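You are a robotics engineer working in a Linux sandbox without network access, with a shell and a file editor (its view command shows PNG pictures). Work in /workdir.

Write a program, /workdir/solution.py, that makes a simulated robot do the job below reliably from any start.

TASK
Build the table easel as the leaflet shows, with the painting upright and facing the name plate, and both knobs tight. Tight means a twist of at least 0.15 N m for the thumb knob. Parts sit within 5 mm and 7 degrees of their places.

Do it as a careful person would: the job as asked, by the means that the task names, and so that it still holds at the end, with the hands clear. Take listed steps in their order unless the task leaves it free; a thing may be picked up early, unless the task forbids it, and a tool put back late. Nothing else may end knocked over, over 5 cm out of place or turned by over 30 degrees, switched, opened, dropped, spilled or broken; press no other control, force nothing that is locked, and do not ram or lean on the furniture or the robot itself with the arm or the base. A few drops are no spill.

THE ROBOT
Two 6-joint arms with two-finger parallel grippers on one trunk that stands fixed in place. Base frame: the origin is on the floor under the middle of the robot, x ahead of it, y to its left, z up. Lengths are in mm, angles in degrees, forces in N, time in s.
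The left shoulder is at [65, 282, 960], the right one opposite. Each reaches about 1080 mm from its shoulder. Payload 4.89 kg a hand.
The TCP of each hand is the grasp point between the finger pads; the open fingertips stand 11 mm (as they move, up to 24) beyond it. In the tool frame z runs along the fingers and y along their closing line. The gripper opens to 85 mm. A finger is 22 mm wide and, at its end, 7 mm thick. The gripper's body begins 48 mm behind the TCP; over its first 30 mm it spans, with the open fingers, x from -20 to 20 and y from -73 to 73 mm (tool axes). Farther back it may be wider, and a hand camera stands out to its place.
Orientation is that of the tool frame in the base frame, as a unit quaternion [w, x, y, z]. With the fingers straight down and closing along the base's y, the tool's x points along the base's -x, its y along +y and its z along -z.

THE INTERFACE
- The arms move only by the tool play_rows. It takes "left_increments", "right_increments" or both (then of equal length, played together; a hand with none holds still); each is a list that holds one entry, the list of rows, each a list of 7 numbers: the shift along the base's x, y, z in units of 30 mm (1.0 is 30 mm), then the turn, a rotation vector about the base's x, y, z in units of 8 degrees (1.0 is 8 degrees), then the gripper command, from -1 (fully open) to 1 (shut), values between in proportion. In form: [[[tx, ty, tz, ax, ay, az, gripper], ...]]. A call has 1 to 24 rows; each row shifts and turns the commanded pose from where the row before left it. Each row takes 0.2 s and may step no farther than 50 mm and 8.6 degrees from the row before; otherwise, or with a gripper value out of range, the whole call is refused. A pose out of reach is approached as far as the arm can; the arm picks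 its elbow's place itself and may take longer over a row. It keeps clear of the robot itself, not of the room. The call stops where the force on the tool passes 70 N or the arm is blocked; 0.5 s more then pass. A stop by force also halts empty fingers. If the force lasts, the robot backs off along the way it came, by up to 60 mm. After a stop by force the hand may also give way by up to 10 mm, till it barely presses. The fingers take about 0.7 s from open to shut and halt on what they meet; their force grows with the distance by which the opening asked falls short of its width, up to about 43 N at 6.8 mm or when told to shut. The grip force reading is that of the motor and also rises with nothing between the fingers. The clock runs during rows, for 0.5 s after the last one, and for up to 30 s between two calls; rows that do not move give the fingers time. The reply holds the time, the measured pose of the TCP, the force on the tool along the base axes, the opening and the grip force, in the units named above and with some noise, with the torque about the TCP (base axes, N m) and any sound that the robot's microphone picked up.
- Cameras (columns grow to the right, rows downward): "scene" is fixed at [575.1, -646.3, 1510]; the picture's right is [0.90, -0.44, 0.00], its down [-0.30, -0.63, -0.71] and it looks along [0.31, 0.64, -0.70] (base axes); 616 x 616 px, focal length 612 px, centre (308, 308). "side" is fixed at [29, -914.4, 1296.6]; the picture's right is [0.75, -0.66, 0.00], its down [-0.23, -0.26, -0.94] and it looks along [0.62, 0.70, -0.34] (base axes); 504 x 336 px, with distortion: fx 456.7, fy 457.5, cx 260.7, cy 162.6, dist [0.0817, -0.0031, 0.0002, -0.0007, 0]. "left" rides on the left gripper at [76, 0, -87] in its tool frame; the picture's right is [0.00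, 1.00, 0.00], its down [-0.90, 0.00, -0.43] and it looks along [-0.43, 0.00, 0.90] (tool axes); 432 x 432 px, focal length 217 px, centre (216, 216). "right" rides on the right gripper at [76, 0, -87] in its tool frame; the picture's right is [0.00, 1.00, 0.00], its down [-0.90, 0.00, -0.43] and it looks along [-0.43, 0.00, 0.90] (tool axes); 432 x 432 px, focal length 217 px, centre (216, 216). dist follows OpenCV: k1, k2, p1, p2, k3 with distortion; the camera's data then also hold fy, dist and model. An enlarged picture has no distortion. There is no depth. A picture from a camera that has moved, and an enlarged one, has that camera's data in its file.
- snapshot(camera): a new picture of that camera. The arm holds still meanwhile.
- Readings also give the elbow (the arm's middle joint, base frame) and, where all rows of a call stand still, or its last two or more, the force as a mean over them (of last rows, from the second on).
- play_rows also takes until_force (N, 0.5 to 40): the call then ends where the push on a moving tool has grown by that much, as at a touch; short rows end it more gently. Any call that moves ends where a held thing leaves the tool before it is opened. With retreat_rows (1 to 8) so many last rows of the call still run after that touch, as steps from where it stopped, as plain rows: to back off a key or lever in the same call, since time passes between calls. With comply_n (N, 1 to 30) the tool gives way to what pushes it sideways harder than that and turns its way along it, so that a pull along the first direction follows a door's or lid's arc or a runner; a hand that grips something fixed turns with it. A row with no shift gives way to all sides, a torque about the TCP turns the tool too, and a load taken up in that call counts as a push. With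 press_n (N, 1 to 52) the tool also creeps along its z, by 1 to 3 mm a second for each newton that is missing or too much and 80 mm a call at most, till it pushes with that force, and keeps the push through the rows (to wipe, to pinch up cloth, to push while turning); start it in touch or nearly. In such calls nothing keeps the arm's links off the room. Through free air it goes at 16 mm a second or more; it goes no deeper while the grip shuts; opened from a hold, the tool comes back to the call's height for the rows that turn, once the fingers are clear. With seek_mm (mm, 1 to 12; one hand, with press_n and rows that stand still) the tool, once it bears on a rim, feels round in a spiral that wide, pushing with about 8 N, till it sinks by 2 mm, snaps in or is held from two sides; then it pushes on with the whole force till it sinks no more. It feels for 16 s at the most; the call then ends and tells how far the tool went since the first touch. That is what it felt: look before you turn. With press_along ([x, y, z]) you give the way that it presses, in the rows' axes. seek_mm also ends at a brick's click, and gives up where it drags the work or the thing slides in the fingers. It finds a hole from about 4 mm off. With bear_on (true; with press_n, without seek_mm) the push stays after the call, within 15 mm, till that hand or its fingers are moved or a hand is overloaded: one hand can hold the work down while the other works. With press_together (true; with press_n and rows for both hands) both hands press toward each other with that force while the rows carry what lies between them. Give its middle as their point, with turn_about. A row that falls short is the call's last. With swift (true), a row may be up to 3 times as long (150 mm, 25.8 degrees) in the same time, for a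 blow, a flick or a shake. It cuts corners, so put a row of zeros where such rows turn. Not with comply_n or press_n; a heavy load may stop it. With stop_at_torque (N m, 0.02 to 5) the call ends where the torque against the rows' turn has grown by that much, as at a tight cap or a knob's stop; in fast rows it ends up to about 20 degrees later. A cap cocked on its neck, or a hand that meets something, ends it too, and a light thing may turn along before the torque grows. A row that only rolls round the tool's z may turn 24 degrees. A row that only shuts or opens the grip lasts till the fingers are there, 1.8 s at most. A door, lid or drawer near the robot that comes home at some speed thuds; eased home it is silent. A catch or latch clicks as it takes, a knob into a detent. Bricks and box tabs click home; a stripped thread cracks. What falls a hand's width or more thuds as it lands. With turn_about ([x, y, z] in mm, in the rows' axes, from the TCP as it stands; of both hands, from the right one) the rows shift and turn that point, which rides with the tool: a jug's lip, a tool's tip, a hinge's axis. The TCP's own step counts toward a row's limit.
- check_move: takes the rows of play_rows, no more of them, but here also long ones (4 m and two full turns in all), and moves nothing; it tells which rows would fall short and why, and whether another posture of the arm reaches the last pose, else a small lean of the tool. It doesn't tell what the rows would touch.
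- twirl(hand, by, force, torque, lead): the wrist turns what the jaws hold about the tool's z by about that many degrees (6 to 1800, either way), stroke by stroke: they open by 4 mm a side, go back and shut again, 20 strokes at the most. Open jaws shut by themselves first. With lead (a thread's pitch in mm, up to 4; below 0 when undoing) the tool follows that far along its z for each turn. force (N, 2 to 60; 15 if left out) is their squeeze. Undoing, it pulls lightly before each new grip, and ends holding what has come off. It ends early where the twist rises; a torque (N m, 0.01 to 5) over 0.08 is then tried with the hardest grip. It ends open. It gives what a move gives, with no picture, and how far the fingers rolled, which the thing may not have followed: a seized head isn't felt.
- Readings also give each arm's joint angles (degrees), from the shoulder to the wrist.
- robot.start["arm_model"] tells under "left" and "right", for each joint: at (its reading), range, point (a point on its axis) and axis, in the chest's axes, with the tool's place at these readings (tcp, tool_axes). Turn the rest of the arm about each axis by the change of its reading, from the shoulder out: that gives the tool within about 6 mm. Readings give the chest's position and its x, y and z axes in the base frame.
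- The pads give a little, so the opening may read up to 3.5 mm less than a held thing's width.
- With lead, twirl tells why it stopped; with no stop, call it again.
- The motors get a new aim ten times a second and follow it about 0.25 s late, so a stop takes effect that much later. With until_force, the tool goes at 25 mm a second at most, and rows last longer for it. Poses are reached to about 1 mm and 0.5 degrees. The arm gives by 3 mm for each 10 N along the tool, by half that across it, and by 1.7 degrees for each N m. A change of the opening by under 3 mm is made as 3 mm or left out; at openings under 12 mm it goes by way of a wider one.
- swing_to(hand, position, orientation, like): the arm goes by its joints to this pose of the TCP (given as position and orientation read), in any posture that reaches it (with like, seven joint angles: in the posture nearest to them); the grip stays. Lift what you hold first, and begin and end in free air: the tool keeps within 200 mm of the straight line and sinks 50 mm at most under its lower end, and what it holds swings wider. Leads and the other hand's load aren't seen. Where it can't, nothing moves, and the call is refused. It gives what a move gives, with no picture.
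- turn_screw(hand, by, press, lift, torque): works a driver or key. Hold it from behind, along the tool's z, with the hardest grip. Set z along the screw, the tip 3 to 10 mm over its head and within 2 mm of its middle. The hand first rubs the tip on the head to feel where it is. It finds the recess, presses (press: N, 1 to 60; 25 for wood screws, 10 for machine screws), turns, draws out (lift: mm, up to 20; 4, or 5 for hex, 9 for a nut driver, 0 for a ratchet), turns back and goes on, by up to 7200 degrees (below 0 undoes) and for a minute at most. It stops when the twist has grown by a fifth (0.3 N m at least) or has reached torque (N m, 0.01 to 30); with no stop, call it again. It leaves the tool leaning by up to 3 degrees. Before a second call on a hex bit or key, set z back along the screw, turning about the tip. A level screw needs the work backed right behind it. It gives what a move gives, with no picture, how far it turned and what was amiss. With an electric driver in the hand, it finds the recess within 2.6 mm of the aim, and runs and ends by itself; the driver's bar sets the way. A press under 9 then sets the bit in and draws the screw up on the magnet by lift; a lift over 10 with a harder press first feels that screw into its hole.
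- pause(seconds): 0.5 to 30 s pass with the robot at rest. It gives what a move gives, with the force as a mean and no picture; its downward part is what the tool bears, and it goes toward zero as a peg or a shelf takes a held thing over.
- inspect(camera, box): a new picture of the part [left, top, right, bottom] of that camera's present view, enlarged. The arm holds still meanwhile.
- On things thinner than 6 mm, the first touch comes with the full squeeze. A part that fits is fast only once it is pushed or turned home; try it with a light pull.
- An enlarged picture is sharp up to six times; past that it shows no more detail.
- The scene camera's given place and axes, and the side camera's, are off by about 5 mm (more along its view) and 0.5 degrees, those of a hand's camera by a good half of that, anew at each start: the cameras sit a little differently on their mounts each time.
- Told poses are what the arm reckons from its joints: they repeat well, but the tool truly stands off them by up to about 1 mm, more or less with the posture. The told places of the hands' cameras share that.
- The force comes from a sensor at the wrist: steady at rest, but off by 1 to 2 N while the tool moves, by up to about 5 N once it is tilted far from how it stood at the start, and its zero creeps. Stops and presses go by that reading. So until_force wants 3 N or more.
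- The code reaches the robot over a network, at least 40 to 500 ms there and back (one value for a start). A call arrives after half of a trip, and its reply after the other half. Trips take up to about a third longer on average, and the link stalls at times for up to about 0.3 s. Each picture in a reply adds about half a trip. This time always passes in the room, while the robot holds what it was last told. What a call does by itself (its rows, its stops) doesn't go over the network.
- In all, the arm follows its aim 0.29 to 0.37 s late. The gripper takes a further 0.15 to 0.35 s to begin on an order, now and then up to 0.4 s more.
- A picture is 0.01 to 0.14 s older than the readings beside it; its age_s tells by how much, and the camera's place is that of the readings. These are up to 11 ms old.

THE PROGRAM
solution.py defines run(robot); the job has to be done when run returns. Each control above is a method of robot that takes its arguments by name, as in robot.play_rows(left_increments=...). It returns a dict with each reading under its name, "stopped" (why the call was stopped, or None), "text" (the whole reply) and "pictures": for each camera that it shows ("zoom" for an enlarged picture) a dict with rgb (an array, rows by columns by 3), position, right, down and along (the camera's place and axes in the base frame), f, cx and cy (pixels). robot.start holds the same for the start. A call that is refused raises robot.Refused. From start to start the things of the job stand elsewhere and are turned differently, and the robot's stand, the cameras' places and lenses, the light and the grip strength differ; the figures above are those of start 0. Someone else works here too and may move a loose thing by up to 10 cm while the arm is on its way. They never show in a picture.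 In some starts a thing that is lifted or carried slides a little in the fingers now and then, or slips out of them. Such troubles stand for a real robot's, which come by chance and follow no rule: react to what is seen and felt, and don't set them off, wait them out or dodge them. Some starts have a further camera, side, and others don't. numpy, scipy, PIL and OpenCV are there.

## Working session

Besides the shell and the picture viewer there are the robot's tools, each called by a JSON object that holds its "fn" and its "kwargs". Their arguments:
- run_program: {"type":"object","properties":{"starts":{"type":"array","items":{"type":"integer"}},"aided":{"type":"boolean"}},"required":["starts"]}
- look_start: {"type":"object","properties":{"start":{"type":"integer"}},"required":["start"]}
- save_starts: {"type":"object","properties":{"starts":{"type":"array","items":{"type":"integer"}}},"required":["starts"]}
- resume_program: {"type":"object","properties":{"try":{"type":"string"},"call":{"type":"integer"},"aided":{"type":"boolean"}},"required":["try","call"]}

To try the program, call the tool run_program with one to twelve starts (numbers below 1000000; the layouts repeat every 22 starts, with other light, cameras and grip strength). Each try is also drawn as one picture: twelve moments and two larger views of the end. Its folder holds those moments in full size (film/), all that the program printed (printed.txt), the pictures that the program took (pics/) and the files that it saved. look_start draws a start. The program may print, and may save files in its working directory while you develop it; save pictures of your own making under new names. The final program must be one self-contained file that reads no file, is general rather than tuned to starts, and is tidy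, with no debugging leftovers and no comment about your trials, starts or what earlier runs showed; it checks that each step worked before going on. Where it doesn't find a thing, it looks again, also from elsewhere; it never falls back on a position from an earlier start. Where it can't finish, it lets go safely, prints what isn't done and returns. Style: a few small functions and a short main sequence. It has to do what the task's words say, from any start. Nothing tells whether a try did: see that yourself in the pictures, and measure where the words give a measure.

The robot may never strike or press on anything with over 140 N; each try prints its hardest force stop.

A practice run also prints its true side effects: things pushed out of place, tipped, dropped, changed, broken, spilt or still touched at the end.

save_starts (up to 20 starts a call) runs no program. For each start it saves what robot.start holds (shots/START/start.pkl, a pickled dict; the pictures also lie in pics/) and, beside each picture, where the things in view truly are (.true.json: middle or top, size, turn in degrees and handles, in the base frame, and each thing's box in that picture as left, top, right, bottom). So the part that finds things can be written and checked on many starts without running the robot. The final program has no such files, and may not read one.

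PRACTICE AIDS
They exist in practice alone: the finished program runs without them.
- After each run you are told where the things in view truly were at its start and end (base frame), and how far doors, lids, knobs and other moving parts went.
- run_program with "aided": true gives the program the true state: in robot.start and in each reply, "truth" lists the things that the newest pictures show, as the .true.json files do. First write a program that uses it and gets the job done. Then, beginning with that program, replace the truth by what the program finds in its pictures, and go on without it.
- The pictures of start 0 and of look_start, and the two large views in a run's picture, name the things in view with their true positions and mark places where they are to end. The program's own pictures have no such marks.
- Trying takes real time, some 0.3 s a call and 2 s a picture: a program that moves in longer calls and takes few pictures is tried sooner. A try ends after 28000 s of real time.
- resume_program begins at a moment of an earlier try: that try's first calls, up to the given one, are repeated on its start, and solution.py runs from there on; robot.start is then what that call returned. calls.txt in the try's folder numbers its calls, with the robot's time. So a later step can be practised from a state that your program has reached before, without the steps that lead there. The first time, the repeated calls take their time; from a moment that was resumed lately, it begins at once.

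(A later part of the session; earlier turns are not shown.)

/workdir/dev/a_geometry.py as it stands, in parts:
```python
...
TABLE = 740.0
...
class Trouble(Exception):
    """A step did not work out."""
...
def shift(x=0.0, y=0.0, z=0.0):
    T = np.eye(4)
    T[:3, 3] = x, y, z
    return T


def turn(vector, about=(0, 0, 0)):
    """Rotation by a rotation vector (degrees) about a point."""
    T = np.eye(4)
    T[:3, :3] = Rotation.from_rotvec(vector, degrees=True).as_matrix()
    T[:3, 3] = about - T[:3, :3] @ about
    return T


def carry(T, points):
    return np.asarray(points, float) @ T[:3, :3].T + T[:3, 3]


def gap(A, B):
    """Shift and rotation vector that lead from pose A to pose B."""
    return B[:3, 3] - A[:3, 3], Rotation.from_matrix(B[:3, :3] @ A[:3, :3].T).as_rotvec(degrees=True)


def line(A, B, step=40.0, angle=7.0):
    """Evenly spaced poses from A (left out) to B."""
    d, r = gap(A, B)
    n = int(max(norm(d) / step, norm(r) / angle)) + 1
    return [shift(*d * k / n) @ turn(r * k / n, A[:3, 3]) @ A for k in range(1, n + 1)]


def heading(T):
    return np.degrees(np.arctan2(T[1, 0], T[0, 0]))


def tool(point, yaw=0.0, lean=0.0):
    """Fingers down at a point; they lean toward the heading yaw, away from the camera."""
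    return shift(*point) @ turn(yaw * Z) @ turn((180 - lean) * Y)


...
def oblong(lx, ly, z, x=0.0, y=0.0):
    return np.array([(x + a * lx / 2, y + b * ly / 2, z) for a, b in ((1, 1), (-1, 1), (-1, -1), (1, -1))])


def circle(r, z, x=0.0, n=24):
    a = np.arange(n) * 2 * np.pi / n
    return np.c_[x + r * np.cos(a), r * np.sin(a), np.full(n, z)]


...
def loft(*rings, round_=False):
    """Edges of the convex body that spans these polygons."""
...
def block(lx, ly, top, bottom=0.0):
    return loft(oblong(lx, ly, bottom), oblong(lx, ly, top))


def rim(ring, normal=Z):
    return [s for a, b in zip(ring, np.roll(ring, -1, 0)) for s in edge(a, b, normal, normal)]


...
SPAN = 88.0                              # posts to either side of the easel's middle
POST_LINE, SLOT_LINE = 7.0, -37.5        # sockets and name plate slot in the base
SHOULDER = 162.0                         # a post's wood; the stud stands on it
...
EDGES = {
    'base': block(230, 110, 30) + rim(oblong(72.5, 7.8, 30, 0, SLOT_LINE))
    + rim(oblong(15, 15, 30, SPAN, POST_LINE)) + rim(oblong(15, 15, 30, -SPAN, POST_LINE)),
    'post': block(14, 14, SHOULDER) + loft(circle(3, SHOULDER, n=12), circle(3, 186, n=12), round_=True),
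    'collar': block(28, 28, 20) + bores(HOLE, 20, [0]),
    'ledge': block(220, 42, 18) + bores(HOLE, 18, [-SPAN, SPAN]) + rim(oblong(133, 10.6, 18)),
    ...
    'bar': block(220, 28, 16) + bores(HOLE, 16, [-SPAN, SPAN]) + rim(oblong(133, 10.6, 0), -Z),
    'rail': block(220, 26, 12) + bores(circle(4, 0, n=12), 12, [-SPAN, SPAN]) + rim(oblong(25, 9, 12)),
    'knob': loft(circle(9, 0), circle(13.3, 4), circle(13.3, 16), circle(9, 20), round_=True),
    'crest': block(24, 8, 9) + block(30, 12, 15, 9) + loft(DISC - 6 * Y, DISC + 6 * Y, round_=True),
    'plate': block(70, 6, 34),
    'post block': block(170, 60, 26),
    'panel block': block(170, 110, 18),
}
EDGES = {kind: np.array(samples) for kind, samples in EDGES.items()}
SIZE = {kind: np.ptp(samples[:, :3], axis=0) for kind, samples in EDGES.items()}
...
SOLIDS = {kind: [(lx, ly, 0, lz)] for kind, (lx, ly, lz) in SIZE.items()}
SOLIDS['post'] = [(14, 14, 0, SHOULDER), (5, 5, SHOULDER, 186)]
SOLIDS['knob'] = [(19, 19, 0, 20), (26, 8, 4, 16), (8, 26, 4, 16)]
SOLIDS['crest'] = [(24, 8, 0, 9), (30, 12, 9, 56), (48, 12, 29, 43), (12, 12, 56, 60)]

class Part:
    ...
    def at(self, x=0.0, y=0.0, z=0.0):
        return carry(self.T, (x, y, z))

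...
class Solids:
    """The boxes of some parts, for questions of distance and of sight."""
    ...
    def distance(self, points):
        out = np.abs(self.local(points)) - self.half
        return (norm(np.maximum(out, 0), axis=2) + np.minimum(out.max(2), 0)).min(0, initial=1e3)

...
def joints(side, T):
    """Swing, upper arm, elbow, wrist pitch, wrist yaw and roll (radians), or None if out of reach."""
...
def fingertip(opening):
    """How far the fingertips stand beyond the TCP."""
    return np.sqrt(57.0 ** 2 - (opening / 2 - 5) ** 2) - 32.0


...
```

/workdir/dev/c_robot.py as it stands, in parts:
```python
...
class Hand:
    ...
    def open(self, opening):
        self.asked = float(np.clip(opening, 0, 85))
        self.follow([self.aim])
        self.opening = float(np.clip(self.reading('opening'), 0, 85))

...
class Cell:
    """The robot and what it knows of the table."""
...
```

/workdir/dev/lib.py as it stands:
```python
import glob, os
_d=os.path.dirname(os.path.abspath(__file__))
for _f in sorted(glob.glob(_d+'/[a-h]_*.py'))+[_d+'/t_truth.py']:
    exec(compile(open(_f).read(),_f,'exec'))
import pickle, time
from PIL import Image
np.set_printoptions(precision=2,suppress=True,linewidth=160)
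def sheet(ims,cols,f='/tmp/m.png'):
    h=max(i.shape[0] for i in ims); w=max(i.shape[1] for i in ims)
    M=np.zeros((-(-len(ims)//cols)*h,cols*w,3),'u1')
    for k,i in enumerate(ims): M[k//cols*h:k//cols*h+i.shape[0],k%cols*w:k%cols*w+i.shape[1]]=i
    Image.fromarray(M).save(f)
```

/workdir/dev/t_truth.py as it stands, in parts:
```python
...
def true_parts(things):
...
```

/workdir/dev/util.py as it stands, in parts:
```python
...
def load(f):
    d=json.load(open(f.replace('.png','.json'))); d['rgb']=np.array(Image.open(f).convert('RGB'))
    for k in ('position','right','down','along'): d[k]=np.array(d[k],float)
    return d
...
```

View /tmp/m.png

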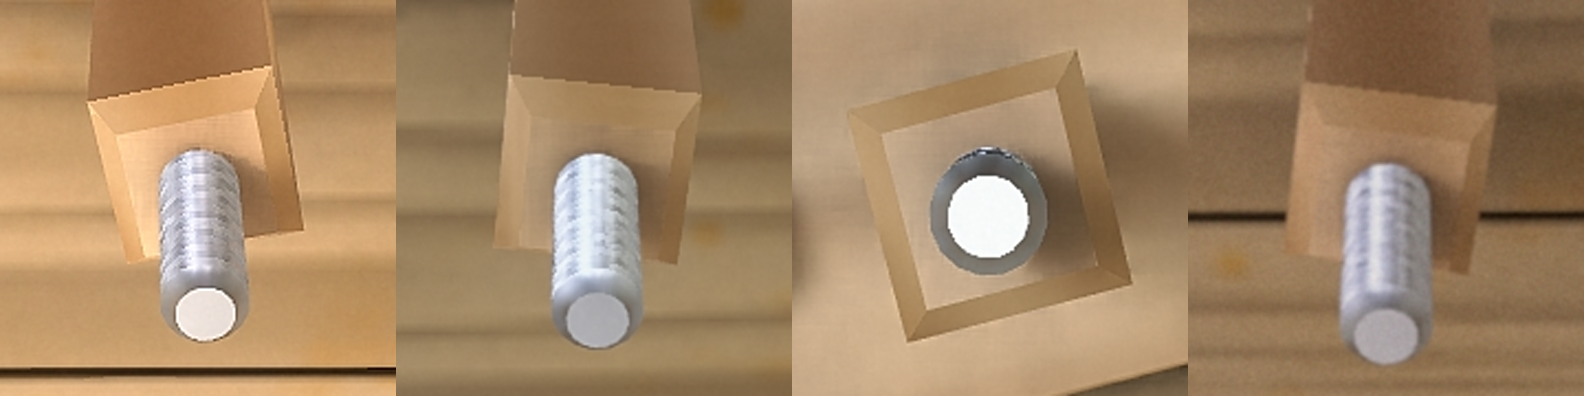

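```bash
cd /workdir/dev; python - <<'EOF'
s=open('a_geometry.py').read()
s=s.replace("""    'post': block(14, 14, SHOULDER) + loft(circle(3, SHOULDER, n=12), circle(3, 186, n=12), round_=True),
""","""    'post': loft(oblong(10, 10, 0), oblong(14, 14, 2), oblong(14, 14, SHOULDER - 2), oblong(10, 10, SHOULDER))
    + loft(circle(3, SHOULDER, n=12), circle(3, 185, n=12), circle(2.1, 186, n=12), round_=True),
""")
s=s.replace("rim(oblong(72.5, 7.8, 30, 0, SLOT_LINE))","rim(oblong(72, 7.4, 30, 0, SLOT_LINE))").replace("SLOT_LINE = 7.0, -37.5","SLOT_LINE = 7.0, -37.3")
s=s.replace("rim(oblong(25, 9, 12))","rim(oblong(23, 8, 12))").replace("'crest': block(24, 8, 9)","'crest': block(22, 7, 9)").replace("[(24, 8, 0, 9)","[(22, 7, 0, 9)")
s=s.replace("""    'panel block': block(170, 110, 18),
""","""    'panel block': block(170, 110, 18),
    'leaflet': block(430, 4, 310),
""")
s=s.replace("SOLIDS['post'] = [(14, 14, 0, SHOULDER), (5, 5, SHOULDER, 186)]","SOLIDS['post'] = [(10, 10, 0, SHOULDER), (14, 14, 2, SHOULDER - 2), (4.4, 4.4, SHOULDER, 186)]")
open('a_geometry.py','w').write(s)
EOF
cat > d_plan.py <<'EOF'


# ---------------------------------------------------------------- planning

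SOCKET = 10.0                            # the sockets' floor above the table
# The leaflet's steps in order: each part's seat in the base's frame.
SEATS = {
    'post 1': (SPAN, POST_LINE, SOCKET), 'post 2': (-SPAN, POST_LINE, SOCKET),
    'collar 1': (SPAN, POST_LINE, 30), 'collar 2': (-SPAN, POST_LINE, 30),
    'ledge': (0, POST_LINE, 50),
    'painting': (0, POST_LINE, 60),
    'bar': (0, POST_LINE, 144),
    'rail': (0, POST_LINE, SOCKET + SHOULDER),
    'knob 1': (SPAN, POST_LINE, SOCKET + SHOULDER + 12), 'knob 2': (-SPAN, POST_LINE, SOCKET + SHOULDER + 12),
    'crest': (0, POST_LINE, SOCKET + SHOULDER + 3),
    'plate': (0, SLOT_LINE, 20),
}
# Heights above the table at which a part's underside is clear of everything that it goes onto.
ENTRY = {'post': 30, 'painting': 68, 'crest': SOCKET + SHOULDER + 12, 'plate': 30}
ENTRY.update(dict.fromkeys(('collar', 'ledge', 'bar', 'rail', 'knob'), SOCKET + 186))
# Turns about z under which a part looks the same.
ALIKE = {'post': (0, 90, 180, 270), 'collar': (0, 90, 180, 270), 'knob': range(0, 360, 30),
         'ledge': (0, 180), 'bar': (0, 180), 'rail': (0, 180)}
FLAT = ('collar', 'knob', 'ledge', 'bar', 'rail')
LIFT = 30.0


class Grip:
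    """Where the tool stands in a part's frame, the width that it holds, and how awkward that is."""

    def __init__(self, point, yaw, lean, width, depth=None, floor=2.5, cost=0.0):
        s, c = abs(np.sin(np.radians(lean))), np.cos(np.radians(lean))
        if depth is None:                # as deep as the floor allows
            depth = (point[2] - floor - 11 * s) / c
        self.T = tool(point, yaw, lean) @ shift(z=depth - fingertip(width))
        self.lean, self.width, self.open = lean, width, min(width + 18, 85)
        self.cost = cost + abs(lean) / 10


def bar_grips(width, height):
    return [Grip((x, 0, height / 2), yaw, lean, width, cost=abs(x) / 20)
            for x in (0, -20, 20, -45, 45) for yaw in (0, 180) for lean in (0, 15, 30)]


def hole_grips(kind, y, hole):
    """Grips for dragging: a corner of one finger in a square hole, the other finger outside."""
    half, grips = SIZE[kind] / 2, []
    for end, lean in product((1, -1), (25, 35, 42)):
        s, c = np.sin(np.radians(lean)), np.cos(np.radians(lean))
        for out, wall in ((end * X, half[0] - SPAN), (Y, half[1] - y), (-Y, half[1] + y)):
            width = wall - hole / 2
            for ahead in (np.cross(out, Z), np.cross(Z, out)):
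                corner = ((end * SPAN, y, 2 * half[2] + 1.2 - hole * s * c) + out * (wall - width / 2)
                          + ahead * hole * (s * s - 0.5))
                yaw = np.degrees(np.arctan2(ahead[1], ahead[0]))
                grips.append(Grip(corner + 11 * (c * ahead + s * Z), yaw, lean, width, 0, cost=40 / width))
                grips[-1].open = width + 8
    return grips


GRIPS = {
    'post': [Grip((0, 0, SHOULDER - 18), yaw, lean, 14, 14) for yaw in ALIKE['post'] for lean in (0, 15, 30, 40)],
    'collar': [Grip((0, 0, 12), yaw, lean, 28) for yaw in ALIKE['collar'] for lean in (0, 35, 42)],
    'knob': [Grip((0, 0, 11), yaw, lean, 26.5, floor=4 - lean / 25) for yaw in ALIKE['knob'] for lean in (0, 20, 38)],
    'ledge': bar_grips(42, 18), 'bar': bar_grips(28, 16), 'rail': bar_grips(26, 12),
    'painting': [Grip((x, 0, 77), yaw, lean, 6, 13, cost=abs(x) / 20)
                 for x in (0, -30, 30) for yaw in (0, 180) for lean in (0, 15, 30)],
    'crest': [Grip((0, 0, 42), yaw, lean, 12, 12) for yaw in (0, 180) for lean in (0, 15, 30, 40)]
    + [Grip((0, 0, 36), yaw, lean, 50, 10, cost=6) for yaw in (90, 270) for lean in (0, 25)],
    'plate': [Grip((0, 0, 25), 90, lean, 70, floor=13) for lean in (15, 22, 30, 40)]
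    + [Grip((0, 0, 25), 270, -36, 70, floor=13)],
}
DRAGS = {'base': hole_grips('base', POST_LINE, 15), 'ledge': hole_grips('ledge', 0, 15.4),
         'bar': hole_grips('bar', 0, 15.4)}


def strain(hand, poses, solids, opening):
    """How awkward these tool poses are for the arm; infinite if out of reach or in collision."""
    angles = [joints(hand.side, T) for T in poses]
    if any(q is None for q in angles):
        return np.inf
    room = min(hand.room(T, solids, opening) for T in poses)
    elbow, roll = np.degrees(min(q[2] for q in angles)), np.degrees(max(abs(q[5]) for q in angles))
    return np.inf if room < 2 else max(0, 35 - elbow) / 5 + (roll / 110) ** 3 + max(0, 6 - room)


def plan_carry(cell, part, goal, rise, before, after, seating=True):
    """The best (cost, hand, grip, goal) to lift a part from among 'before' and lower it among 'after'.

    Without 'before', only the setting down is planned.
    """
    best = (np.inf, None, None, None)
    for grip, hand in product(GRIPS[part.kind], cell.hands):
        if grip.cost >= best[0] or (seating and part.kind == 'knob' and grip.lean):
            continue
        cost = grip.cost
        if before:
            cost += strain(hand, [shift(z=z) @ part.T @ grip.T for z in (0, LIFT)], before, grip.open)
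        for yaw in ALIKE.get(part.kind, (0,)) if seating and before else (0,):
            if cost < best[0]:
                end = goal @ turn(yaw * Z)
                poses = [shift(z=z) @ end @ grip.T for z in np.linspace(0, rise, int(rise / 35) + 2)]
                total = cost + strain(hand, poses, after, min(grip.width + 8, 85))
                best = min(best, (total, hand, grip, end), key=lambda option: option[0])
    return best


def plan_seating(cell, name, site, away=(), source=None):
    """plan_carry for a step, with the easel built up to it on this site and some parts away."""
    part, done = cell.parts[name], list(SEATS)[:list(SEATS).index(name)]
    built = [Part('base', site)] + [Part(cell.parts[n].kind, site @ shift(*SEATS[n])) for n in done]
    solids = Solids(built + cell.others(part, *away, *(cell.parts[n] for n in done + ['base'])))
    rise = ENTRY[part.kind] - SEATS[name][2] + 22
    source = source or (None if part in away else part)
    return plan_carry(cell, source or part, site @ shift(*SEATS[name]), rise, source and solids, solids)


def plan_drag(cell, part, goal, away=()):
    """The best (cost, hand, grip) to drag a part to the goal by one of its holes."""
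    path, solids = [part.T] + line(part.T, goal, 30, 10), cell.solids(but=[part, *away])
    path += [shift(z=15) @ part.T, shift(z=15) @ goal]
    return min(((grip.cost + strain(hand, [T @ grip.T for T in path], solids, grip.open), hand, grip)
                for grip, hand in product(DRAGS[part.kind], cell.hands)), key=lambda option: option[0])


def sweep(part, goal):
    return Solids([Part(part.kind, T) for T in [part.T] + line(part.T, goal, 20, 8)])


def on_table(cell, kind, T, margin):
    corners = carry(T, oblong(*SIZE[kind][:2], 0))[:, :2]
    return ((corners > cell.table[0] + margin) & (corners < cell.table[1] - margin)).all()


def choose_site(cell):
    """Where both arms can work on the base, and the parts that have to make way for it."""
    base, options = cell.parts['base'], []
    others = cell.others(base)
    outlines = [part.points(5) for part in others]
    spots = [shift(x, y, TABLE) @ turn((heading(base.T) + yaw) * Z)
             for x, y, yaw in product(range(660, 841, 20), range(-160, 161, 20), range(-90, 91, 15))]
    for site in [base.T] + spots:
        posts = carry(site, [SEATS['post 1'], SEATS['post 2']])
        left, right = (norm(posts[:, :2] - (60, y), axis=1) for y in (420, -420))
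        stretch = max(left.mean(), right.mean(), np.minimum(left, right).max())
        if stretch > 870 or not on_table(cell, 'base', site, 8):
            continue
        swept = sweep(base, site)
        tower = Solids([Part('rail', site @ shift(y=POST_LINE))])
        away = [part for part, outline in zip(others, outlines) if swept.distance(outline).min() < 10
                or (part.kind in FLAT and tower.distance(part.at()[None])[0] < 70)]
        if all(part.kind in FLAT for part in away):
            d, r = gap(base.T, site)
            cost = 10 * len(away) + norm(d) / 50 + norm(r) / 30 + max(0, max(stretch, right.max()) - 830) / 8
            options.append((cost, site, away))
    best, tried = (np.inf, None, None), 0
    for cost, site, away in sorted(options, key=lambda option: option[0]):
        if site is not base.T:
            cost += plan_drag(cell, base, site, away)[0]
        for name in ('plate', 'knob 1', 'knob 2', 'painting', 'crest', *list(SEATS)[:5], 'bar', 'rail'):
            if cost < best[0]:
                step = plan_seating(cell, name, site, away)[0]
                if np.isinf(step) and cell.parts[name].kind in FLAT:
                    step = 10 + plan_seating(cell, name, site, [*away, cell.parts[name]])[0]
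                cost += step * 0.5
        best = min(best, (cost, site, away), key=lambda option: option[0])
        tried += np.isfinite(best[0])
        if tried >= 12:
            break
    if best[1] is None:
        raise Trouble('there is no place for the base within reach of both arms')
    return best[1:]


def free_spots(cell, name, site):
    """Places on the table, nearest first, that are out of the way and from which the part can be seated."""
    part, base = cell.parts[name], cell.parts['base']
    taken, swept = cell.solids(but=[part]), sweep(base, site)
    outline = EDGES[part.kind][::5, :3]
    yaws = range(0, 360, 30) if part.kind != 'knob' else (heading(part.T),)
    spots = [(np.hypot(x - part.T[0, 3], y - part.T[1, 3]) + abs((yaw - heading(part.T) + 180) % 360 - 180) / 2, x, y, yaw)
             for x, y, yaw in product(range(600, 921, 25), range(-650, 651, 25), yaws)]
    for _, x, y, yaw in sorted(spots):
        T = shift(x, y, TABLE) @ turn(yaw * Z)
        if np.hypot(x - 60, abs(y) - 420) < 880 and on_table(cell, part.kind, T, 25):
            points = carry(T, outline)
            if min(taken.distance(points).min(), swept.distance(points).min()) > 24:
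                if plan_seating(cell, name, site, source=Part(part.kind, T))[0] < 9:
                    yield T
EOF
cat > o_plan.py <<'EOF'
from lib import *
import json, sys
class R: pass
def mk(s):
    r=R(); r.start=pickle.load(open(f'../shots/{s}/start.pkl','rb'))
    T={}
    for c in r.start['pictures']:
        for t in json.load(open(f'../shots/{s}/pics/000_{c}.true.json'))['things']: T[(t['name'],tuple(t['centre']))]=t
    cell=Cell(r); cell.parts=true_parts(T.values())
    edge=[580,590,580,625,560,580,590,585,580,585,585,575,585,585,580,580,560,570,565,565][s]
    cell.table=np.array([[edge,-520],[1000,540]])
    return cell
if __name__=='__main__':
  for s in map(int,sys.argv[1:]):
    cell=mk(s); t=time.time(); base=cell.parts['base']
    try: site,away=choose_site(cell)
    except Trouble as e: print(s,e,time.time()-t); continue
    nm={id(p):n for n,p in cell.parts.items()}
    print(s,'site',site[:2,3],round(heading(site)),'from',base.T[:2,3],round(heading(base.T)),[nm[id(p)] for p in away],'t %.1f'%(time.time()-t),end=' ')
    c,h,g=plan_drag(cell,base,site,away); print('drag %.1f'%c,h.name,g.lean,g.width)
    out=[]
    for n in SEATS:
        c,h,g,e=plan_seating(cell,n,site,away)
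        out.append(f'{n}:{c:.0f}'+(f'{h.name[0]}{g.lean}' if h else ''))
    print('     ',' '.join(out))
EOF
python o_plan.py $(seq 0 19)
```

```text
0 site [720. 100.] 127 from [882. 116.] 172 ['ledge'] t 6.7 drag 3.3 left 25 54.5
      post 1:0l0 post 2:0l0 collar 1:5l35 collar 2:inf ledge:2l0 painting:1r0 bar:0l0 rail:0r0 knob 1:inf knob 2:0l0 crest:1l0 plate:6l40
1 site [720. 140.] 135 from [864. 183.] 180 ['ledge', 'rail'] t 7.5 drag 3.3 left 25 54.5
      post 1:0l0 post 2:0l0 collar 1:inf collar 2:6l42 ledge:2l0 painting:4r15 bar:0l0 rail:0l0 knob 1:0l0 knob 2:3r0 crest:1l0 plate:6l40
2 site [740.  80.] -67 from [846. 145.] -52 ['ledge'] t 6.4 drag 3.3 left 25 54.5
      post 1:2l15 post 2:2l15 collar 1:5r35 collar 2:5l35 ledge:3l0 painting:1r0 bar:0l0 rail:0l0 knob 1:inf knob 2:4r0 crest:4l0 plate:2r22
3 site [740.  20.] -62 from [811.  48.] -77 [] t 8.9 drag 3.4 left 25 54.5
      post 1:1l0 post 2:0l0 collar 1:5l35 collar 2:5r35 ledge:inf painting:1r0 bar:0l0 rail:1r0 knob 1:5r0 knob 2:1r0 crest:1l0 plate:2r22
4 site [700. 100.] 131 from [916. 110.] 101 ['ledge'] t 7.6 drag 3.7 left 25 40.5
      post 1:0l0 post 2:0l0 collar 1:5l35 collar 2:6l42 ledge:2l0 painting:1r0 bar:0l0 rail:0l0 knob 1:inf knob 2:0r0 crest:1l0 plate:5l-36
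5 site [760.   0.] -62 from [883.  46.] -62 ['ledge'] t 9.7 drag 3.3 left 25 54.5
      post 1:2l15 post 2:2l15 collar 1:5r35 collar 2:5l35 ledge:2l0 painting:1r0 bar:0l0 rail:0l0 knob 1:inf knob 2:1r0 crest:2l15 plate:2r22
6 site [720. -20.] -83 from [864. -64.] -83 ['ledge'] t 7.9 drag 3.6 right 25 54.5
      post 1:0l0 post 2:0l0 collar 1:5r35 collar 2:13r35 ledge:3l0 painting:3r0 bar:1l0 rail:0r0 knob 1:0r0 knob 2:0r0 crest:1l0 plate:2r22
7 site [ 740. -100.] -157 from [907.  80.] -97 ['rail'] t 8.3 drag 3.5 right 25 54.5
      post 1:2l15 post 2:2l15 collar 1:5r35 collar 2:5l35 ledge:5l0 painting:3r15 bar:2l15 rail:0r0 knob 1:0r0 knob 2:0r0 crest:2l15 plate:7r15
8 site [700. -20.] -114 from [884.  94.] -159 ['ledge'] t 11.5 drag 3.3 right 25 54.5
      post 1:0l0 post 2:0l0 collar 1:5l35 collar 2:5l35 ledge:3r0 painting:0r0 bar:1l0 rail:0r0 knob 1:0r0 knob 2:0r0 crest:1l0 plate:2r22
9 site [740. -40.] 126 from [793. -10.] 96 ['ledge'] t 7.7 drag 3.4 left 25 54.5
      post 1:0l0 post 2:2l15 collar 1:5l35 collar 2:6l42 ledge:2l0 painting:1r0 bar:0l0 rail:1r0 knob 1:inf knob 2:0r0 crest:0l0 plate:9r15
10 site [720. -60.] 175 from [818.  20.] 175 ['ledge'] t 8.3 drag 3.2 left 25 54.5
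      post 1:0l0 post 2:2l15 collar 1:5l35 collar 2:6l35 ledge:2l0 painting:1r0 bar:0l0 rail:1r0 knob 1:0r0 knob 2:0r0 crest:0l0 plate:4r22
11 site [740. -80.] 34 from [904.  99.] 124 [] t 5.8 drag 4.6 left 25 19.5
      post 1:2l15 post 2:2l15 collar 1:5l35 collar 2:5l35 ledge:3l0 painting:2r0 bar:0l0 rail:0r0 knob 1:0r0 knob 2:0r0 crest:6l0 plate:3r22
12 site [720.   0.] -79 from [826.  41.] -109 ['ledge'] t 11.2 drag 3.6 right 25 54.5
      post 1:0l0 post 2:0l0 collar 1:5r35 collar 2:5l35 ledge:3l0 painting:1r0 bar:0l0 rail:1r0 knob 1:0r0 knob 2:1l0 crest:1l0 plate:2r22
13 site [760.   0.] -61 from [841.  -6.] -91 ['ledge'] t 7.5 drag 3.5 left 25 54.5
      post 1:2l15 post 2:1l0 collar 1:5r35 collar 2:5l35 ledge:2l0 painting:1r0 bar:0l0 rail:0l0 knob 1:4r0 knob 2:1r0 crest:2l0 plate:2r22
14 site [780.   0.] -76 from [803.   2.] -91 [] t 10.8 drag 3.5 left 25 54.5
      post 1:2l15 post 2:0l0 collar 1:5r35 collar 2:5r35 ledge:inf painting:1r0 bar:1l0 rail:1r0 knob 1:1r0 knob 2:6r0 crest:1l0 plate:2r22
15 site [720.  20.] -40 from [893. -42.] -10 [] t 9.2 drag 3.2 left 25 54.5
      post 1:0l0 post 2:0l0 collar 1:6l35 collar 2:5l35 ledge:3r0 painting:1r0 bar:0l0 rail:1r0 knob 1:0r0 knob 2:0r0 crest:1l0 plate:2r22
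16 site [780. -20.] -65 from [ 801. -109.] -95 [] t 10.1 drag 3.5 left 25 54.5
      post 1:2l15 post 2:0l0 collar 1:inf collar 2:7l35 ledge:inf painting:1r0 bar:0r0 rail:1r0 knob 1:0r0 knob 2:1r0 crest:2l0 plate:2r22
17 site [700.  40.] -126 from [930.  90.] 174 ['ledge'] t 8.2 drag 3.3 right 25 54.5
      post 1:0l0 post 2:0l0 collar 1:5r35 collar 2:5l35 ledge:2r0 painting:0r0 bar:0l0 rail:0r0 knob 1:0r0 knob 2:4r0 crest:1l0 plate:3r22
18 site [780. -20.] -48 from [808.  30.] -3 [] t 10.1 drag 3.3 left 25 54.5
      post 1:2l15 post 2:0l0 collar 1:9r42 collar 2:6r35 ledge:3r0 painting:1r0 bar:inf rail:1r0 knob 1:1r0 knob 2:0r0 crest:1l0 plate:2r22
19 site [700. -20.] -5 from [857. -40.] -5 ['ledge'] t 9.8 drag 3.2 right 25 54.5
      post 1:0l0 post 2:1l0 collar 1:6l35 collar 2:5l35 ledge:2l0 painting:1r0 bar:0l0 rail:0r0 knob 1:0r0 knob 2:0r0 crest:1l0 plate:2r22
```

```bash
cd /workdir; ls; ls dev; wc -l dev/*.py; cat dev/a_geometry.py
```

```text
dev
mont.py
pics
runs
shots
solution.py
start0
a_geometry.py
b_vision.py
c_robot.py
d_plan.py
lib.py
o_calib.py
o_plan.py
o_resid.py
t_collect.py
t_truth.py
util.py
x0.py
  253 dev/a_geometry.py
  143 dev/b_vision.py
  168 dev/c_robot.py
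  189 dev/d_plan.py
   12 dev/lib.py
   28 dev/o_calib.py
   25 dev/o_plan.py
   21 dev/o_resid.py
   39 dev/t_collect.py
   39 dev/t_truth.py
   35 dev/util.py
   44 dev/x0.py
  996 total
"""Builds the table easel: posts, collars, ledge, painting, clamp bar, rail, knobs, crest, plate.

Poses are 4 x 4 matrices in the base frame (mm, degrees). A part's frame lies in the middle of
its underside, with x along its length and -y toward its front.
"""
from itertools import product

import cv2
import numpy as np
from numpy.linalg import inv, norm
from scipy.ndimage import gaussian_filter1d, maximum_filter1d
from scipy.spatial.transform import Rotation

TABLE = 740.0
X, Y, Z = np.eye(3)


class Trouble(Exception):
    """A step did not work out."""


class Slipped(Trouble):
    """The held part has left the fingers."""


# ---------------------------------------------------------------- poses

def shift(x=0.0, y=0.0, z=0.0):
    T = np.eye(4)
    T[:3, 3] = x, y, z
    return T


def turn(vector, about=(0, 0, 0)):
    """Rotation by a rotation vector (degrees) about a point."""
    T = np.eye(4)
    T[:3, :3] = Rotation.from_rotvec(vector, degrees=True).as_matrix()
    T[:3, 3] = about - T[:3, :3] @ about
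    return T


def carry(T, points):
    return np.asarray(points, float) @ T[:3, :3].T + T[:3, 3]


def gap(A, B):
    """Shift and rotation vector that lead from pose A to pose B."""
    return B[:3, 3] - A[:3, 3], Rotation.from_matrix(B[:3, :3] @ A[:3, :3].T).as_rotvec(degrees=True)


def line(A, B, step=40.0, angle=7.0):
    """Evenly spaced poses from A (left out) to B."""
    d, r = gap(A, B)
    n = int(max(norm(d) / step, norm(r) / angle)) + 1
    return [shift(*d * k / n) @ turn(r * k / n, A[:3, 3]) @ A for k in range(1, n + 1)]


def heading(T):
    return np.degrees(np.arctan2(T[1, 0], T[0, 0]))


def tool(point, yaw=0.0, lean=0.0):
    """Fingers down at a point; they lean toward the heading yaw, away from the camera."""
    return shift(*point) @ turn(yaw * Z) @ turn((180 - lean) * Y)


def twist(slide=(0, 0, 0), axis=(0, 0, 0), about=(0, 0, 0)):
    """A small motion: a slide (mm) and a turn (degrees) about a point."""
    w = np.radians(axis)
    return np.r_[slide - np.cross(w, about), w]


def flow(motion):
    """The rigid motion that a twist leads to."""
    v, w = motion[:3], motion[3:]
    return shift(*v + np.cross(w, v) / 2 + np.cross(w, np.cross(w, v)) / 6) @ turn(np.degrees(w))


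# ---------------------------------------------------------------- the parts' shapes

def oblong(lx, ly, z, x=0.0, y=0.0):
    return np.array([(x + a * lx / 2, y + b * ly / 2, z) for a, b in ((1, 1), (-1, 1), (-1, -1), (1, -1))])


def circle(r, z, x=0.0, n=24):
    a = np.arange(n) * 2 * np.pi / n
    return np.c_[x + r * np.cos(a), r * np.sin(a), np.full(n, z)]


def edge(a, b, face, other, outline=False):
    """Samples along an edge: point, direction, normals of both faces, seen only as an outline."""
    n = max(1, int(norm(b - a) / 2.5))
    return [np.r_[a + (b - a) * (k + 0.8) / (n + 0.6), (b - a) / norm(b - a), face, other, outline]
            for k in range(n)]


def loft(*rings, round_=False):
    """Edges of the convex body that spans these polygons."""
    rings = np.array(rings)
    along = np.roll(rings, -1, 1) - rings
    sides = np.cross(along[:-1], np.diff(rings, axis=0))
    cap = np.cross(along[0, 0], along[0, 1])
    faces = [np.tile(-cap, (rings.shape[1], 1)), *sides, np.tile(cap, (rings.shape[1], 1))]
    out = []
    for i, k in product(range(len(rings)), range(rings.shape[1])):
        out += edge(rings[i, k], rings[i, k] + along[i, k], faces[i][k], faces[i + 1][k])
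        if i:
            out += edge(rings[i - 1, k], rings[i, k], faces[i][k], faces[i][k - 1], round_)
    return out


def block(lx, ly, top, bottom=0.0):
    return loft(oblong(lx, ly, bottom), oblong(lx, ly, top))


def rim(ring, normal=Z):
    return [s for a, b in zip(ring, np.roll(ring, -1, 0)) for s in edge(a, b, normal, normal)]


def bores(ring, depth, places):
    """Rims of holes that go right through, at these places along x."""
    return [s for x in places for s in rim(ring + (x, 0, depth)) + rim(ring + (x, 0, 0), -Z)]


SPAN = 88.0                              # posts to either side of the easel's middle
POST_LINE, SLOT_LINE = 7.0, -37.3        # sockets and name plate slot in the base
SHOULDER = 162.0                         # a post's wood; the stud stands on it
HOLE = oblong(15.4, 15.4, 0)
DISC = circle(25, 0)[:, [1, 2, 0]] + (0, 0, 36)
EDGES = {
    'base': block(230, 110, 30) + rim(oblong(72, 7.4, 30, 0, SLOT_LINE))
    + rim(oblong(15, 15, 30, SPAN, POST_LINE)) + rim(oblong(15, 15, 30, -SPAN, POST_LINE)),
    'post': loft(oblong(10, 10, 0), oblong(14, 14, 2), oblong(14, 14, SHOULDER - 2), oblong(10, 10, SHOULDER))
    + loft(circle(3, SHOULDER, n=12), circle(3, 185, n=12), circle(2.1, 186, n=12), round_=True),
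    'collar': block(28, 28, 20) + bores(HOLE, 20, [0]),
    'ledge': block(220, 42, 18) + bores(HOLE, 18, [-SPAN, SPAN]) + rim(oblong(133, 10.6, 18)),
    'painting': block(130, 6, 90),
    'bar': block(220, 28, 16) + bores(HOLE, 16, [-SPAN, SPAN]) + rim(oblong(133, 10.6, 0), -Z),
    'rail': block(220, 26, 12) + bores(circle(4, 0, n=12), 12, [-SPAN, SPAN]) + rim(oblong(23, 8, 12)),
    'knob': loft(circle(9, 0), circle(13.3, 4), circle(13.3, 16), circle(9, 20), round_=True),
    'crest': block(22, 7, 9) + block(30, 12, 15, 9) + loft(DISC - 6 * Y, DISC + 6 * Y, round_=True),
    'plate': block(70, 6, 34),
    'post block': block(170, 60, 26),
    'panel block': block(170, 110, 18),
    'leaflet': block(430, 4, 310),
}
EDGES = {kind: np.array(samples) for kind, samples in EDGES.items()}
SIZE = {kind: np.ptp(samples[:, :3], axis=0) for kind, samples in EDGES.items()}
# Solid boxes of each kind of part: length, width, bottom, top.
SOLIDS = {kind: [(lx, ly, 0, lz)] for kind, (lx, ly, lz) in SIZE.items()}
SOLIDS['post'] = [(10, 10, 0, SHOULDER), (14, 14, 2, SHOULDER - 2), (4.4, 4.4, SHOULDER, 186)]
SOLIDS['knob'] = [(19, 19, 0, 20), (26, 8, 4, 16), (8, 26, 4, 16)]
SOLIDS['crest'] = [(22, 7, 0, 9), (30, 12, 9, 56), (48, 12, 29, 43), (12, 12, 56, 60)]


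class Part:
    def __init__(self, kind, T):
        self.kind, self.T = kind, T

    def at(self, x=0.0, y=0.0, z=0.0):
        return carry(self.T, (x, y, z))

    def middle(self):
        return self.at(z=SIZE[self.kind][2] / 2)

    def points(self, every=1):
        return carry(self.T, EDGES[self.kind][::every, :3])


class Solids:
    """The boxes of some parts, for questions of distance and of sight."""

    def __init__(self, parts):
        boxes = [(inv(p.T @ shift(z=(lo + hi) / 2)), (lx / 2, ly / 2, (hi - lo) / 2))
                 for p in parts for lx, ly, lo, hi in SOLIDS[p.kind]]
        self.frames = np.array([b[0] for b in boxes]).reshape(-1, 4, 4)
        self.half = np.array([b[1] for b in boxes]).reshape(-1, 1, 3)

    def local(self, points):
        return points @ self.frames[:, :3, :3].transpose(0, 2, 1) + self.frames[:, None, :3, 3]

    def distance(self, points):
        out = np.abs(self.local(points)) - self.half
        return (norm(np.maximum(out, 0), axis=2) + np.minimum(out.max(2), 0)).min(0, initial=1e3)

    def hide(self, eye, points):
        start, half = self.local(eye[None]), self.half - 0.3
        ray = self.local(points) - start + 1e-9
        a, b = (-half - start) / ray, (half - start) / ray
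        enter, leave = np.minimum(a, b).max(2), np.maximum(a, b).min(2)
        return ((enter < leave) & (enter < 1) & (leave > 0)).any(0)


# ---------------------------------------------------------------- the arm's shape

UPPER, FORE, ASIDE, WRIST, HAND = 425.0, 392.2, 133.3, 100.0, 242.0


def joints(side, T):
    """Swing, upper arm, elbow, wrist pitch, wrist yaw and roll (radians), or None if out of reach."""
    z = T[:3, 2]
    w = T[:3, 3] - HAND * z - (60, side * 420, 960)
    if np.hypot(w[0], w[1]) < 280:
        return None
    swing = np.arctan2(w[1], w[0]) + side * np.arcsin(ASIDE / np.hypot(w[0], w[1]))
    ahead, left = np.array([[np.cos(swing), np.sin(swing), 0], [-np.sin(swing), np.cos(swing), 0]])
    link = np.array([-z[2] * left[1], z[2] * left[0], z[0] * left[1] - z[1] * left[0]])
    link /= norm(link) + 1e-9
    r, h = (w - WRIST * link) @ ahead, w[2] - WRIST * link[2]
    bend = (r * r + h * h - UPPER ** 2 - FORE ** 2) / (2 * UPPER * FORE)
    pitch = np.arctan2(link[2], link @ ahead)
    roll = np.arctan2(T[:3, 1] @ link, -T[:3, 0] @ link)
    if not -0.8 < bend < 0.985 or abs(roll) > 2.95 or abs(z @ left) > 0.88 or not -1.0 < pitch < 1.5:
        return None
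    elbow = np.arccos(bend)
    upper = np.arctan2(r, h) - np.arctan2(FORE * np.sin(elbow), UPPER + FORE * bend)
    return np.array([swing, upper, elbow, pitch, np.arcsin(z @ left), roll])


def links(side, q):
    """Tool pose and the balls (x, y, z, radius) of forearm and wrist at these joint angles."""
    swing, upper, elbow, pitch, yaw, roll = q
    ahead, left = np.array([[np.cos(swing), np.sin(swing), 0], [-np.sin(swing), np.cos(swing), 0]])
    knee = (60, side * 420, 960) + UPPER * (np.sin(upper) * ahead + np.cos(upper) * Z)
    end = knee + FORE * (np.sin(upper + elbow) * ahead + np.cos(upper + elbow) * Z)
    link = np.cos(pitch) * ahead + np.sin(pitch) * Z
    z = np.cos(yaw) * (np.sin(pitch) * ahead - np.cos(pitch) * Z) + np.sin(yaw) * left
    across = np.cos(yaw) * left - np.sin(yaw) * (np.sin(pitch) * ahead - np.cos(pitch) * Z)
    first = end - side * ASIDE * left
    T = shift(*first + WRIST * link + HAND * z)
    T[:3, :3] = np.c_[np.sin(roll) * across - np.cos(roll) * link, np.cos(roll) * across + np.sin(roll) * link, z]
    balls = np.r_[np.linspace(knee, end, 9), np.linspace(end + side * 30 * left, first, 5),
                  np.linspace(first - 30 * link, first + WRIST * link, 4), [first + WRIST * link - 30 * z]]
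    return T, np.c_[balls, np.full(len(balls), 52.0)]


def fingertip(opening):
    """How far the fingertips stand beyond the TCP."""
    return np.sqrt(57.0 ** 2 - (opening / 2 - 5) ** 2) - 32.0


def gripper(opening):
    """Balls (x, y, z, radius) of the gripper in the tool frame."""
    tip, y = fingertip(opening), opening / 2
    finger = [(x, y + 3.5, tip - 3.5 - 7 * k, 3.6) for x in (-7.5, 0, 7.5) for k in range(5)]
    finger += [(x, y + dy, tip - dz, r) for x in (-6, 6)
               for dy, dz, r in ((8, 27, 7), (12, 40, 9), (22, 50, 11))]
    finger += [(x, dy, z, 13) for x in (-7, 7) for dy, z in
               ((10, -61), (28, -61), (44 + y * 0.38, tip - 66), (48 + y * 0.28, -75), (46 + y * 0.3, -92))]
    body = [(0, 0, -85, 27), (0, 0, -112, 39)] + [(0, 0, z, 43) for z in (-140, -170, -200)]
    body += [(x, dy, z, 13) for dy in (-7, 7) for x, z in ((-45, -102), (-45, -120), (50, -125))]
    body += [(x, dy, z, 12) for dy in (-9, 9) for x, z in ((80, -97), (73, -107), (87, -109), (80, -118))]
    return np.r_[finger, np.array(finger) * (1, -1, 1, 1), body]
```

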